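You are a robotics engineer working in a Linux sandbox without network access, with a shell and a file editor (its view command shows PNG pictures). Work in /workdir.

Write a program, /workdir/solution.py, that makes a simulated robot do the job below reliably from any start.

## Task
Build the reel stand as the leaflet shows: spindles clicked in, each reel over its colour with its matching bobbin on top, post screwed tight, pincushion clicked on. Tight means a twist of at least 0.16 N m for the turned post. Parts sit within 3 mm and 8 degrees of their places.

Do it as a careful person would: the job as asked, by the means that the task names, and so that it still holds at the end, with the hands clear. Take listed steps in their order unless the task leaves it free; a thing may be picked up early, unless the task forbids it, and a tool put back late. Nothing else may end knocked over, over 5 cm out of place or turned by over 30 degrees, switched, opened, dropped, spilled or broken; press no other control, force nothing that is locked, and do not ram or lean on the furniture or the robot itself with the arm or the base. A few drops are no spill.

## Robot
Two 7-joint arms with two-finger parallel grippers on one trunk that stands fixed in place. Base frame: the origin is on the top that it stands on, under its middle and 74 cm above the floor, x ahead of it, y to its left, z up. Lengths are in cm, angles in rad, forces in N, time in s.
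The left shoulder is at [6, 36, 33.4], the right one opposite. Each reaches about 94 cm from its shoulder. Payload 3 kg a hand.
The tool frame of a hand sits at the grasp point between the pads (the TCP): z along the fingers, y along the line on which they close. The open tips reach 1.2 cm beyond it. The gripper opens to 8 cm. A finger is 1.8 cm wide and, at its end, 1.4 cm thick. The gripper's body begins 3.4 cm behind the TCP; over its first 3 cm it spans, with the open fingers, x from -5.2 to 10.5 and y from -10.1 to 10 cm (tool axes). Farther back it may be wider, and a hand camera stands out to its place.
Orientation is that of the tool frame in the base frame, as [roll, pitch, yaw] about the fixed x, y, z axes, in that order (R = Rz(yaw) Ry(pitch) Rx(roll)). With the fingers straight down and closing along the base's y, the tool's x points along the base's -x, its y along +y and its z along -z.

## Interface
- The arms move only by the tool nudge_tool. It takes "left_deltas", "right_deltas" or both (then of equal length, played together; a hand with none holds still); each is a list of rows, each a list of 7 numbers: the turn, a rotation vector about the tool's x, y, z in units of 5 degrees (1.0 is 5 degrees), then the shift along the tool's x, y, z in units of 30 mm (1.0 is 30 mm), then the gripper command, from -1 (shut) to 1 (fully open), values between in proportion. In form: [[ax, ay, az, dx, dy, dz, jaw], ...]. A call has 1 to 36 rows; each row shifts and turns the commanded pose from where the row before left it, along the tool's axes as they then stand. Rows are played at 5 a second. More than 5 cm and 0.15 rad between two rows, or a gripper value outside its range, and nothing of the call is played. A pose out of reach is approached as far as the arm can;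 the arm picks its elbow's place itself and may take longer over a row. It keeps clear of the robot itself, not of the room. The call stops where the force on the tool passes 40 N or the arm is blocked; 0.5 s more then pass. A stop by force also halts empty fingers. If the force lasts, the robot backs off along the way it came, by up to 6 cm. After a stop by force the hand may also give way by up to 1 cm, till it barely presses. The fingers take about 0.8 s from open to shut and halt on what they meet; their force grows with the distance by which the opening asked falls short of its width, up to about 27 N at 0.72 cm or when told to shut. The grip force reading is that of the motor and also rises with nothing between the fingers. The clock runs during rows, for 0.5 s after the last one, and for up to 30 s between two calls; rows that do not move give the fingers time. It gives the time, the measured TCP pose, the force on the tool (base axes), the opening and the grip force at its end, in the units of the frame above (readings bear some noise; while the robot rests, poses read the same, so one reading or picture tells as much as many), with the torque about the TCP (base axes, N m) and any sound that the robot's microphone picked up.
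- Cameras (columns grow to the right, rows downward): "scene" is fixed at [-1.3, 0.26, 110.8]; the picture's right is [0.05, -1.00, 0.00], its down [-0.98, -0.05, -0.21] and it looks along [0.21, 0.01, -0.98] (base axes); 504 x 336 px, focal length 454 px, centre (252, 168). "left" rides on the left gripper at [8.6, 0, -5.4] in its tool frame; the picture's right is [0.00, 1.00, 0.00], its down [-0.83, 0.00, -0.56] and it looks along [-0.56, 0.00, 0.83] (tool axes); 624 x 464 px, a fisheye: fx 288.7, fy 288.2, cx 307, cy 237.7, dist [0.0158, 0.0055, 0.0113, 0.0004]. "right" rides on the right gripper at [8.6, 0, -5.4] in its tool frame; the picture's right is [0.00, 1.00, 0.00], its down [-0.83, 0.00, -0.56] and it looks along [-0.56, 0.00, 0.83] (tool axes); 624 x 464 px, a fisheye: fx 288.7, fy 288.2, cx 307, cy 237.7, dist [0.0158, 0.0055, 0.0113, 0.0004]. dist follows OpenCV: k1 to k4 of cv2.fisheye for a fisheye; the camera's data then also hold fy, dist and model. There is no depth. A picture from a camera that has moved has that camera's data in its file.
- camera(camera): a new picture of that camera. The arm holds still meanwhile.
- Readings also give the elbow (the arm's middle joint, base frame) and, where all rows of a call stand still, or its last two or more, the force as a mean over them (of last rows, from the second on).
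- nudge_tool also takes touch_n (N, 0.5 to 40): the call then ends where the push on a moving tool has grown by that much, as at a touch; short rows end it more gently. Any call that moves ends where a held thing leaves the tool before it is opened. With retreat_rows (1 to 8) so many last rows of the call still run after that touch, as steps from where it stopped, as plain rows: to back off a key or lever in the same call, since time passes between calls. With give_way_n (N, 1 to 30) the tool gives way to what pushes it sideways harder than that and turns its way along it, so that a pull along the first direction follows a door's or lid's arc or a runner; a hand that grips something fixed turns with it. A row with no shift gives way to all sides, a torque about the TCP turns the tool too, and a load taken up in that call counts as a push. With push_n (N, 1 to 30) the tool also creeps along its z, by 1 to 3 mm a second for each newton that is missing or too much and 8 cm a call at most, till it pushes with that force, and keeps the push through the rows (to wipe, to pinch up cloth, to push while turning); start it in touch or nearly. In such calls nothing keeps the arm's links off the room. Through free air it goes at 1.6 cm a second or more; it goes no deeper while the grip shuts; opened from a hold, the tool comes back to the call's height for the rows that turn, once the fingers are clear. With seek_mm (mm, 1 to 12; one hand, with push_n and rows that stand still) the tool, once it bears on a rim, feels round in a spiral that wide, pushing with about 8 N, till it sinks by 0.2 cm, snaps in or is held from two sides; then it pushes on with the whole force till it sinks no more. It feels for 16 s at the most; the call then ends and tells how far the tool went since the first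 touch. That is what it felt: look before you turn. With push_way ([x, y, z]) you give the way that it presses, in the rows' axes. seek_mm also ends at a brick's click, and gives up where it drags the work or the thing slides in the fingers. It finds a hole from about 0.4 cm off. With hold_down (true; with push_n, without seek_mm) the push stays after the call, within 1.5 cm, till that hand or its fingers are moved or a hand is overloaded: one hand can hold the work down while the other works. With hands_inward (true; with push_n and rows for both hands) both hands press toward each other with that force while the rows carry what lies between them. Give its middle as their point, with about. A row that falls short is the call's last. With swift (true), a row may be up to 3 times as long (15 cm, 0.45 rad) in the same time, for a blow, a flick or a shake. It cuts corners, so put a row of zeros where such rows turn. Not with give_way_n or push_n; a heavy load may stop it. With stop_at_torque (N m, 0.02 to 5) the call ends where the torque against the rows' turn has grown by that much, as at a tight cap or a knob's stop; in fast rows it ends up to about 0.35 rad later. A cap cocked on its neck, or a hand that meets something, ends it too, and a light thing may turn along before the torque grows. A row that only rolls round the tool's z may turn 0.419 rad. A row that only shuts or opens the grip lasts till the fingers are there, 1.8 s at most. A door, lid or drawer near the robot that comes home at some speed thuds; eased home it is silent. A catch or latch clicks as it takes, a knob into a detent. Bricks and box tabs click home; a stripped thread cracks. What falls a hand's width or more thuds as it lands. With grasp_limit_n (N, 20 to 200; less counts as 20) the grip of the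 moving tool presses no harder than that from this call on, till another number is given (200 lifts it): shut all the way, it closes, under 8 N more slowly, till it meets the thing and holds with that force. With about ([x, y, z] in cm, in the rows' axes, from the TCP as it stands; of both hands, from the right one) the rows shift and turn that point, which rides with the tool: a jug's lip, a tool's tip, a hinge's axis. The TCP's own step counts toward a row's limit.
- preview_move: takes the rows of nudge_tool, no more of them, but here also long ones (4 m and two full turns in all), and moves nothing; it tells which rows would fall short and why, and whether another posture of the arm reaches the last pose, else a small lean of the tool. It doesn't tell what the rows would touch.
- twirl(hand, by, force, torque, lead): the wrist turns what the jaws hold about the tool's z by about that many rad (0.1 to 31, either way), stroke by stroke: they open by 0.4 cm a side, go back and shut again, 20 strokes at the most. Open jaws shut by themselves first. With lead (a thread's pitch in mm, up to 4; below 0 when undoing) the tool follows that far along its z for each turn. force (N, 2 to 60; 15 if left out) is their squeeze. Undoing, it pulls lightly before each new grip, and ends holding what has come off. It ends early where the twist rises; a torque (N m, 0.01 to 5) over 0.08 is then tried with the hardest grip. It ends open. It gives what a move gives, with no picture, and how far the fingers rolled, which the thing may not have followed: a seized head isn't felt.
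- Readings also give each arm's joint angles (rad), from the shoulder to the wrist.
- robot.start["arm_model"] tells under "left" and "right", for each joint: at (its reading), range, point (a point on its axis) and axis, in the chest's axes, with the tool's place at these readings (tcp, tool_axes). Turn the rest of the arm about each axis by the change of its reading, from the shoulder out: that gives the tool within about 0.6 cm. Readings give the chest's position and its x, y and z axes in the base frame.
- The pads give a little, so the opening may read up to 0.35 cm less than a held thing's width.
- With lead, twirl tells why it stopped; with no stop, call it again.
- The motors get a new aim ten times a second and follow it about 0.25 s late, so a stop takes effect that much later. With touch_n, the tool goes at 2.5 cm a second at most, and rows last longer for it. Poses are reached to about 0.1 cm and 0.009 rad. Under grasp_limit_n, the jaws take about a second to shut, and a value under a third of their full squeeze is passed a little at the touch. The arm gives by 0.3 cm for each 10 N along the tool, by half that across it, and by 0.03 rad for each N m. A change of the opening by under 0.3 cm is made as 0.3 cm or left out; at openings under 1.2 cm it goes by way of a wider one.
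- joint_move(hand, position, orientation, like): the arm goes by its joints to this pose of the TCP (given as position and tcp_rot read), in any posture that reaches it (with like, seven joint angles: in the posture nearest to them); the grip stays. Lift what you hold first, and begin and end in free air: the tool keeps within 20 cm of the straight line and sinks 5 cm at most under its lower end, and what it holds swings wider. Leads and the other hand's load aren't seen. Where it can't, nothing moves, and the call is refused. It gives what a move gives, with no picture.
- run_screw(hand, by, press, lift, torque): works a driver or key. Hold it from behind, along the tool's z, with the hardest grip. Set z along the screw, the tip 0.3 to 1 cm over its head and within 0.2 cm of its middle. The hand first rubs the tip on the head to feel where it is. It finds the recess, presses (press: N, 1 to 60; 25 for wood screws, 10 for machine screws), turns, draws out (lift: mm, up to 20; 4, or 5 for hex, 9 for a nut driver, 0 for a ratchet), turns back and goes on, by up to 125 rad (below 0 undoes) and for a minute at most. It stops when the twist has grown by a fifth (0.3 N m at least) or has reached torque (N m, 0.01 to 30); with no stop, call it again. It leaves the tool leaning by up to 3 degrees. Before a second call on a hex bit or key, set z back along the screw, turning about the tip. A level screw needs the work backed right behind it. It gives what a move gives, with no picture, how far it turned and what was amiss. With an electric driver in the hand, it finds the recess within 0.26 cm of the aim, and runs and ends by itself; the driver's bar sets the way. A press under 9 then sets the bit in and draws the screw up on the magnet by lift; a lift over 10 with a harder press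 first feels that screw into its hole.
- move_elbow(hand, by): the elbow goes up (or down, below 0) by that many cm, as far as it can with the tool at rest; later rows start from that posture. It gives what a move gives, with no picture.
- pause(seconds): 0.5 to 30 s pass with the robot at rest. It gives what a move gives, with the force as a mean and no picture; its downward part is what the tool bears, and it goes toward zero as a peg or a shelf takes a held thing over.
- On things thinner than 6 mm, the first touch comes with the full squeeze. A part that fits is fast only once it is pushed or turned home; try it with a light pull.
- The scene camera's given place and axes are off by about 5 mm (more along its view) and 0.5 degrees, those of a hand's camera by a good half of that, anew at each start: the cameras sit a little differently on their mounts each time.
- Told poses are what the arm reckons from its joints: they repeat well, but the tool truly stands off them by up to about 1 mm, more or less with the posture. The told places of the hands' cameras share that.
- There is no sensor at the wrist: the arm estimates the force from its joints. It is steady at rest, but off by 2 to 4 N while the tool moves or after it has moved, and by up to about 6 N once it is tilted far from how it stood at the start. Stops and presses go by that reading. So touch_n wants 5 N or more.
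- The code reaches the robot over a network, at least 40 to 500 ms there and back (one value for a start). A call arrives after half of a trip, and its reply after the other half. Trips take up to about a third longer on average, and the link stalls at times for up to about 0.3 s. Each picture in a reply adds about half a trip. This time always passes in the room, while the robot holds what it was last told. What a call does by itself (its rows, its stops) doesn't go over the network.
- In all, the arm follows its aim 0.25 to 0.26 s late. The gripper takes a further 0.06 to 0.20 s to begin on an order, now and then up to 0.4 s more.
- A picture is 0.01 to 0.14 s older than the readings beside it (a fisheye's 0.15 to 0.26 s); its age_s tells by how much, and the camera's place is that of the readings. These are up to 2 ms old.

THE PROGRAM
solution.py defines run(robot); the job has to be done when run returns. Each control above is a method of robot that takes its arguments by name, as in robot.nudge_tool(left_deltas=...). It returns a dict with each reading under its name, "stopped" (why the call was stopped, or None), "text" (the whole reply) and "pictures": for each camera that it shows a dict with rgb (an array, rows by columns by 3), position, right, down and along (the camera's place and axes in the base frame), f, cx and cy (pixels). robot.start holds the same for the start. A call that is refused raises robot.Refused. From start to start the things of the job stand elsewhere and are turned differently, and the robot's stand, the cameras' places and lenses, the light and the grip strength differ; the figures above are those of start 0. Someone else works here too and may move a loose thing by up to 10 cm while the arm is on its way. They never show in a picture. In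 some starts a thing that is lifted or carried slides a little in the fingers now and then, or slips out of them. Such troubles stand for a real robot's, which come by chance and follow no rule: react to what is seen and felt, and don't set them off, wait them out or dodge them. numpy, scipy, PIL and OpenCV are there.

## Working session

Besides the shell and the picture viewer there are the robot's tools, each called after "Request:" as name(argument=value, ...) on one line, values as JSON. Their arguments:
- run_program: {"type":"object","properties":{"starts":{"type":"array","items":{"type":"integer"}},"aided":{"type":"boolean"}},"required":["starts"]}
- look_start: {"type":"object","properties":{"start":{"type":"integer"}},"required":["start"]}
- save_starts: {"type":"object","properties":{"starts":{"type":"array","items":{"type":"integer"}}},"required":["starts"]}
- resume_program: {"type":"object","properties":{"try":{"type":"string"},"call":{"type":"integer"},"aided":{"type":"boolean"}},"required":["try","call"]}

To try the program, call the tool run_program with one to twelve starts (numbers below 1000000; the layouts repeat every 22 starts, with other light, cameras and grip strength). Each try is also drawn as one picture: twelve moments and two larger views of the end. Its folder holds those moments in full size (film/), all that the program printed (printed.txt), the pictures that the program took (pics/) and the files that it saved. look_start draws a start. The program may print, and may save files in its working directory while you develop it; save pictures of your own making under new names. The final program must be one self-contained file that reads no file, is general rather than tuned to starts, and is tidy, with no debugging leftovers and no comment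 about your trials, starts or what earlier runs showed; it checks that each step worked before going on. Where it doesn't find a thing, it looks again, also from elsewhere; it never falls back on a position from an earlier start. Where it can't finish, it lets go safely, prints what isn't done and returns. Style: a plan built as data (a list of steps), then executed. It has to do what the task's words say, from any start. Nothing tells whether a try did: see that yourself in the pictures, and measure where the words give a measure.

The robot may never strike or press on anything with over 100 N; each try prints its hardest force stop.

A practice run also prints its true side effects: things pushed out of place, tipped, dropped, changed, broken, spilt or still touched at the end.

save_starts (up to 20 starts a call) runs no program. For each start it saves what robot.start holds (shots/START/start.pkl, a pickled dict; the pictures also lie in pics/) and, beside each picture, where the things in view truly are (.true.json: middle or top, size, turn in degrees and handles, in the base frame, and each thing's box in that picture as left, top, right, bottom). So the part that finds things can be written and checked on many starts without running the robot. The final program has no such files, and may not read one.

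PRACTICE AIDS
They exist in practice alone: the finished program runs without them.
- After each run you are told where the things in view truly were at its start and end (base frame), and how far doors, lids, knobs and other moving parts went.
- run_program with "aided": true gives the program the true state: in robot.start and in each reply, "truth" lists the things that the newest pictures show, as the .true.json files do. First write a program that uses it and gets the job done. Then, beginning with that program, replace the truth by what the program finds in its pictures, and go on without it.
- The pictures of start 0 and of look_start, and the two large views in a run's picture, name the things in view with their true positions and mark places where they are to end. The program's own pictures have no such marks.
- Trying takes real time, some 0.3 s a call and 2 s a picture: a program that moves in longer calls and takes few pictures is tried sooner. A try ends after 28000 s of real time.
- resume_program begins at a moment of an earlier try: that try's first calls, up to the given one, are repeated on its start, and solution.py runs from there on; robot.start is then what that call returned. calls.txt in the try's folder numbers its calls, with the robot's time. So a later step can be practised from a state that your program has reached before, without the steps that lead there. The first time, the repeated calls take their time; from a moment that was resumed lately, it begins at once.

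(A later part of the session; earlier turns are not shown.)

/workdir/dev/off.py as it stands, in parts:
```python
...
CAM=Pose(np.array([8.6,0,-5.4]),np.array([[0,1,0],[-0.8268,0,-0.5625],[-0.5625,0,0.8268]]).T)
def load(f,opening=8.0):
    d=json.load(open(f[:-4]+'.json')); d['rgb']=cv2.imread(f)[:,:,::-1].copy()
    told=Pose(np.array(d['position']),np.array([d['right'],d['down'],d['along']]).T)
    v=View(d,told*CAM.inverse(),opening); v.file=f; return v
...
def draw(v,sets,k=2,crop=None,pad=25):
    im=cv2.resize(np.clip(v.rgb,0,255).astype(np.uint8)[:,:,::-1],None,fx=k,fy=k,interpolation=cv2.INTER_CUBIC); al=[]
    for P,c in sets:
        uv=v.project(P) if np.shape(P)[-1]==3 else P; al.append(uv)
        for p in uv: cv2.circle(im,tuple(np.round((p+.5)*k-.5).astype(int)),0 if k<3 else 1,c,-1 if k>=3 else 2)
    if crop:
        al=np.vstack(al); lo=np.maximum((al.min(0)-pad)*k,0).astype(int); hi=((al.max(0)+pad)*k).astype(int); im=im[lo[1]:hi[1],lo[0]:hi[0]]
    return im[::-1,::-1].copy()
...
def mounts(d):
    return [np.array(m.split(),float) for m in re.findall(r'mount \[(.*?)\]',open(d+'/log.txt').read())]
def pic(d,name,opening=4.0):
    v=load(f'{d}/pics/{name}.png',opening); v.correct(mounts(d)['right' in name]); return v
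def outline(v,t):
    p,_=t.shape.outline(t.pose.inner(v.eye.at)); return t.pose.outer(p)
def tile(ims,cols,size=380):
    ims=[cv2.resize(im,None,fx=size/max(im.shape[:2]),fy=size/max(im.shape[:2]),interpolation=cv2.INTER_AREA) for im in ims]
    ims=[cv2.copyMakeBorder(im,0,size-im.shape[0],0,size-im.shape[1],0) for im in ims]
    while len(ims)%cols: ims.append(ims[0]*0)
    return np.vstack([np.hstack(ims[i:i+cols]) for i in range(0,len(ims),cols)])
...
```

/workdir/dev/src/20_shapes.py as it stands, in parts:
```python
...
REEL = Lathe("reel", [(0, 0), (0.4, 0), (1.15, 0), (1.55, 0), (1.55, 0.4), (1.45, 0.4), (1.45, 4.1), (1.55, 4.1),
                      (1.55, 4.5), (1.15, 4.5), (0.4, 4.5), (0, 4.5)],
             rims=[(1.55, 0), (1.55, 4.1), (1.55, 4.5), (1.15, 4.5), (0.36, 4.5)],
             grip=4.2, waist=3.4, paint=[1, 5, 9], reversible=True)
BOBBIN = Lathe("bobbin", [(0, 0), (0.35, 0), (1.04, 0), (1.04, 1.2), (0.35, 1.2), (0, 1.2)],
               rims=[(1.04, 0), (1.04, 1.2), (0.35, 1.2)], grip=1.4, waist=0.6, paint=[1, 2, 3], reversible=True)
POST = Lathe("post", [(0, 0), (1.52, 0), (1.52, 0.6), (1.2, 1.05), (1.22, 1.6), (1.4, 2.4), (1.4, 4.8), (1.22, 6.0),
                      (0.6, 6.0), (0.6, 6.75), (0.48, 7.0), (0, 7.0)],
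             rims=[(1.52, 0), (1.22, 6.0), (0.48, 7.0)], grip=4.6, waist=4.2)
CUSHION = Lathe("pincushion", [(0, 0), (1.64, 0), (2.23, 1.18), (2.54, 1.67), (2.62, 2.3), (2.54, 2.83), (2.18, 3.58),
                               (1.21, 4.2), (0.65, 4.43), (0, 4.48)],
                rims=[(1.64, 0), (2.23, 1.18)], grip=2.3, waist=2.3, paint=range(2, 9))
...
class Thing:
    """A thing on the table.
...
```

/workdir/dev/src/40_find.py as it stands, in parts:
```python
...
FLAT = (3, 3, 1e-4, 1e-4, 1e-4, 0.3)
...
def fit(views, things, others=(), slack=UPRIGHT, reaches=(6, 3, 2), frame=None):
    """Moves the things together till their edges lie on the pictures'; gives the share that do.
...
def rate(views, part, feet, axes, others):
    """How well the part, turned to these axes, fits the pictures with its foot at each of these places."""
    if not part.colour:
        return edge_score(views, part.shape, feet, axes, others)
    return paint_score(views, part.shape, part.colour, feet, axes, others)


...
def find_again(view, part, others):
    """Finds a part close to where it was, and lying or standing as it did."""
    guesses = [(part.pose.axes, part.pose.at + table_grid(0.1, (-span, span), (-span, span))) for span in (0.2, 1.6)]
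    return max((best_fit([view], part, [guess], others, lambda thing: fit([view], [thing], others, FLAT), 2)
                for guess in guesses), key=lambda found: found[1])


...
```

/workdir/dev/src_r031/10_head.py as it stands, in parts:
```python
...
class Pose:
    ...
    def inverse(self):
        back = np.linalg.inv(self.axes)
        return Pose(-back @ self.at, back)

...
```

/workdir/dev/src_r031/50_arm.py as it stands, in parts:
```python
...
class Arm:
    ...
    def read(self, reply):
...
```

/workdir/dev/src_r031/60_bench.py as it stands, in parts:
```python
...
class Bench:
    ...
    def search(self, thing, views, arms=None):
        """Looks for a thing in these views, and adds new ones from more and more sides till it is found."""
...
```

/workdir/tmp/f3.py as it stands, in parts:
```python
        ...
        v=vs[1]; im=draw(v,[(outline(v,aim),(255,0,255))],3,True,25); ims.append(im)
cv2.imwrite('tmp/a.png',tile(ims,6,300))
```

```bash
cd /workdir && cat > tmp/f5.py <<'EOF'
exec(open('dev/off.py').read())
S={'reel':REEL,'bobbin':BOBBIN,'post':POST,'pincushion':CUSHION}
res={}
for s in (46,47,48,52,53,54,55):
    d=f'data/r027/s{s}'; L=open(d+'/log.txt').read()
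    M=mounts(d)
    first={}
    for m in re.finditer(r'find (\w+)? ?(reel|bobbin|post|pincushion) 4 None \[(.*?)\]',L): first[(m[1] or '',m[2])]=np.array(m[3].split(),float)
    for f in sorted(glob.glob(d+'/pics/*.json')):
        if 'scene' in f: continue
        j=json.load(open(f)); told=Pose(np.array(j['position']),np.array([j['right'],j['down'],j['along']]).T); tool=told*CAM.inverse()
        for (c,n),p in first.items():
            if np.linalg.norm((tool.at-p)[:2])<1.0 and tool.at[2]<17:
                v=pic(d,f.split('/')[-1][:-5],S[n].width+1.7)
                t=Thing(S[n],c,Pose(p)); pose,sure=find_again(v,t,[])
                e=Thing(S[n],c,Pose(p+tool.axes[:,0]*[1,1,0]*(5.5))); _,fal=find_again(v,e,[t])
                res.setdefault(n,[]).append((sure,fal))
                if sure<0.66 or fal>0.35: print(s,f[-14:],c,n,round(tool.at[2],1),(pose.at-p).round(2),round(sure,2),'empty',round(fal,2))
for n,r in res.items(): print(n,len(r),np.percentile(r,[0,10,50,90,100],axis=0).T.round(2).tolist())
EOF
timeout 570 python3 tmp/f5.py
```

```text
46 /432_left.json green bobbin 3.8 [0. 0. 0.] 0.0 empty 0.0
46 777_right.json  post 15.4 [-0.    0.03  0.  ] 0.63 empty 0.23
46 780_right.json  post 9.6 [ 0.04  0.04 -0.  ] 0.56 empty 0.18
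46 883_right.json red pincushion 7.2 [-0.17 -0.07 -0.  ] 0.51 empty 0.0
48 601_right.json purple reel 7.2 [0. 0. 0.] 0.0 empty 0.0
48 738_right.json  post 15.6 [0.01 0.13 0.  ] 0.68 empty 0.38
48 741_right.json  post 9.7 [-0.02  0.16  0.  ] 0.65 empty 0.23
52 /511_left.json red bobbin 3.8 [0.54 1.25 0.  ] 0.54 empty 0.2
54 /431_left.json green bobbin 3.8 [0. 0. 0.] 0.0 empty 0.46
54 722_right.json  post 15.8 [-0.05  0.01 -0.  ] 0.5 empty 0.16
54 726_right.json  post 15.7 [-0.04  0.   -0.  ] 0.53 empty 0.1
54 747_right.json  post 15.9 [-0.04  0.    0.  ] 0.51 empty 0.12
54 767_right.json  post 15.9 [-0.03  0.01  0.  ] 0.54 empty 0.14
54 771_right.json  post 9.6 [-0.05  0.03  0.  ] 0.62 empty 0.1
55 860_right.json  post 9.7 [-0.04 -0.1  -0.  ] 0.59 empty 0.0
55 959_right.json red pincushion 7.3 [ 0.38 -0.05 -0.  ] 0.49 empty 0.0
55 982_right.json red pincushion 7.2 [ 0.39 -0.02  0.  ] 0.51 empty 0.0
reel 79 [[0.0, 0.79, 0.83, 0.86, 0.88], [0.0, 0.0, 0.0, 0.16, 0.21]]
bobbin 76 [[0.0, 0.8, 0.87, 0.9, 0.9], [0.0, 0.0, 0.0, 0.0, 0.46]]
post 15 [[0.5, 0.52, 0.63, 0.73, 0.8], [0.0, 0.04, 0.16, 0.27, 0.38]]
pincushion 14 [[0.49, 0.51, 0.78, 0.85, 0.85], [0.0, 0.0, 0.0, 0.0, 0.0]]
```

```bash
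cd /workdir && cat > tmp/f6.py <<'EOF'
exec(open('dev/off.py').read())
ims=[]
for s,name in ((55,'959_right'),(46,'883_right'),(55,'982_right')):
    d=f'data/r027/s{s}'; L=open(d+'/log.txt').read()
    p=np.array(re.search(r'find red pincushion 4 None \[(.*?)\]',L)[1].split(),float)
    v=pic(d,name,CUSHION.width+1.7); t=Thing(CUSHION,'red',Pose(p))
    pose,sure=find_again(v,t,[]); u=replace(t,pose=pose)
    print(rate([v],t,p[None],np.eye(3),[]),fit([v],[replace(t)],[],FLAT,(12,6,3)), rate([v],t,pose.at[None],np.eye(3),[]), fit([v],[replace(u)],[],FLAT))
    ims.append(draw(v,[(outline(v,t),(0,255,0)),(outline(v,u),(255,0,255))],3,True,30))
cv2.imwrite('tmp/a.png',tile(ims,3,560))
EOF
python3 tmp/f6.py
```

```text
[0.615] 0.8545454740524292 [0.658] 0.8545454740524292
[0.596] 0.9032257795333862 [0.64] 0.9089859127998352
[0.602] 0.8795173764228821 [0.685] 0.9149265289306641
```

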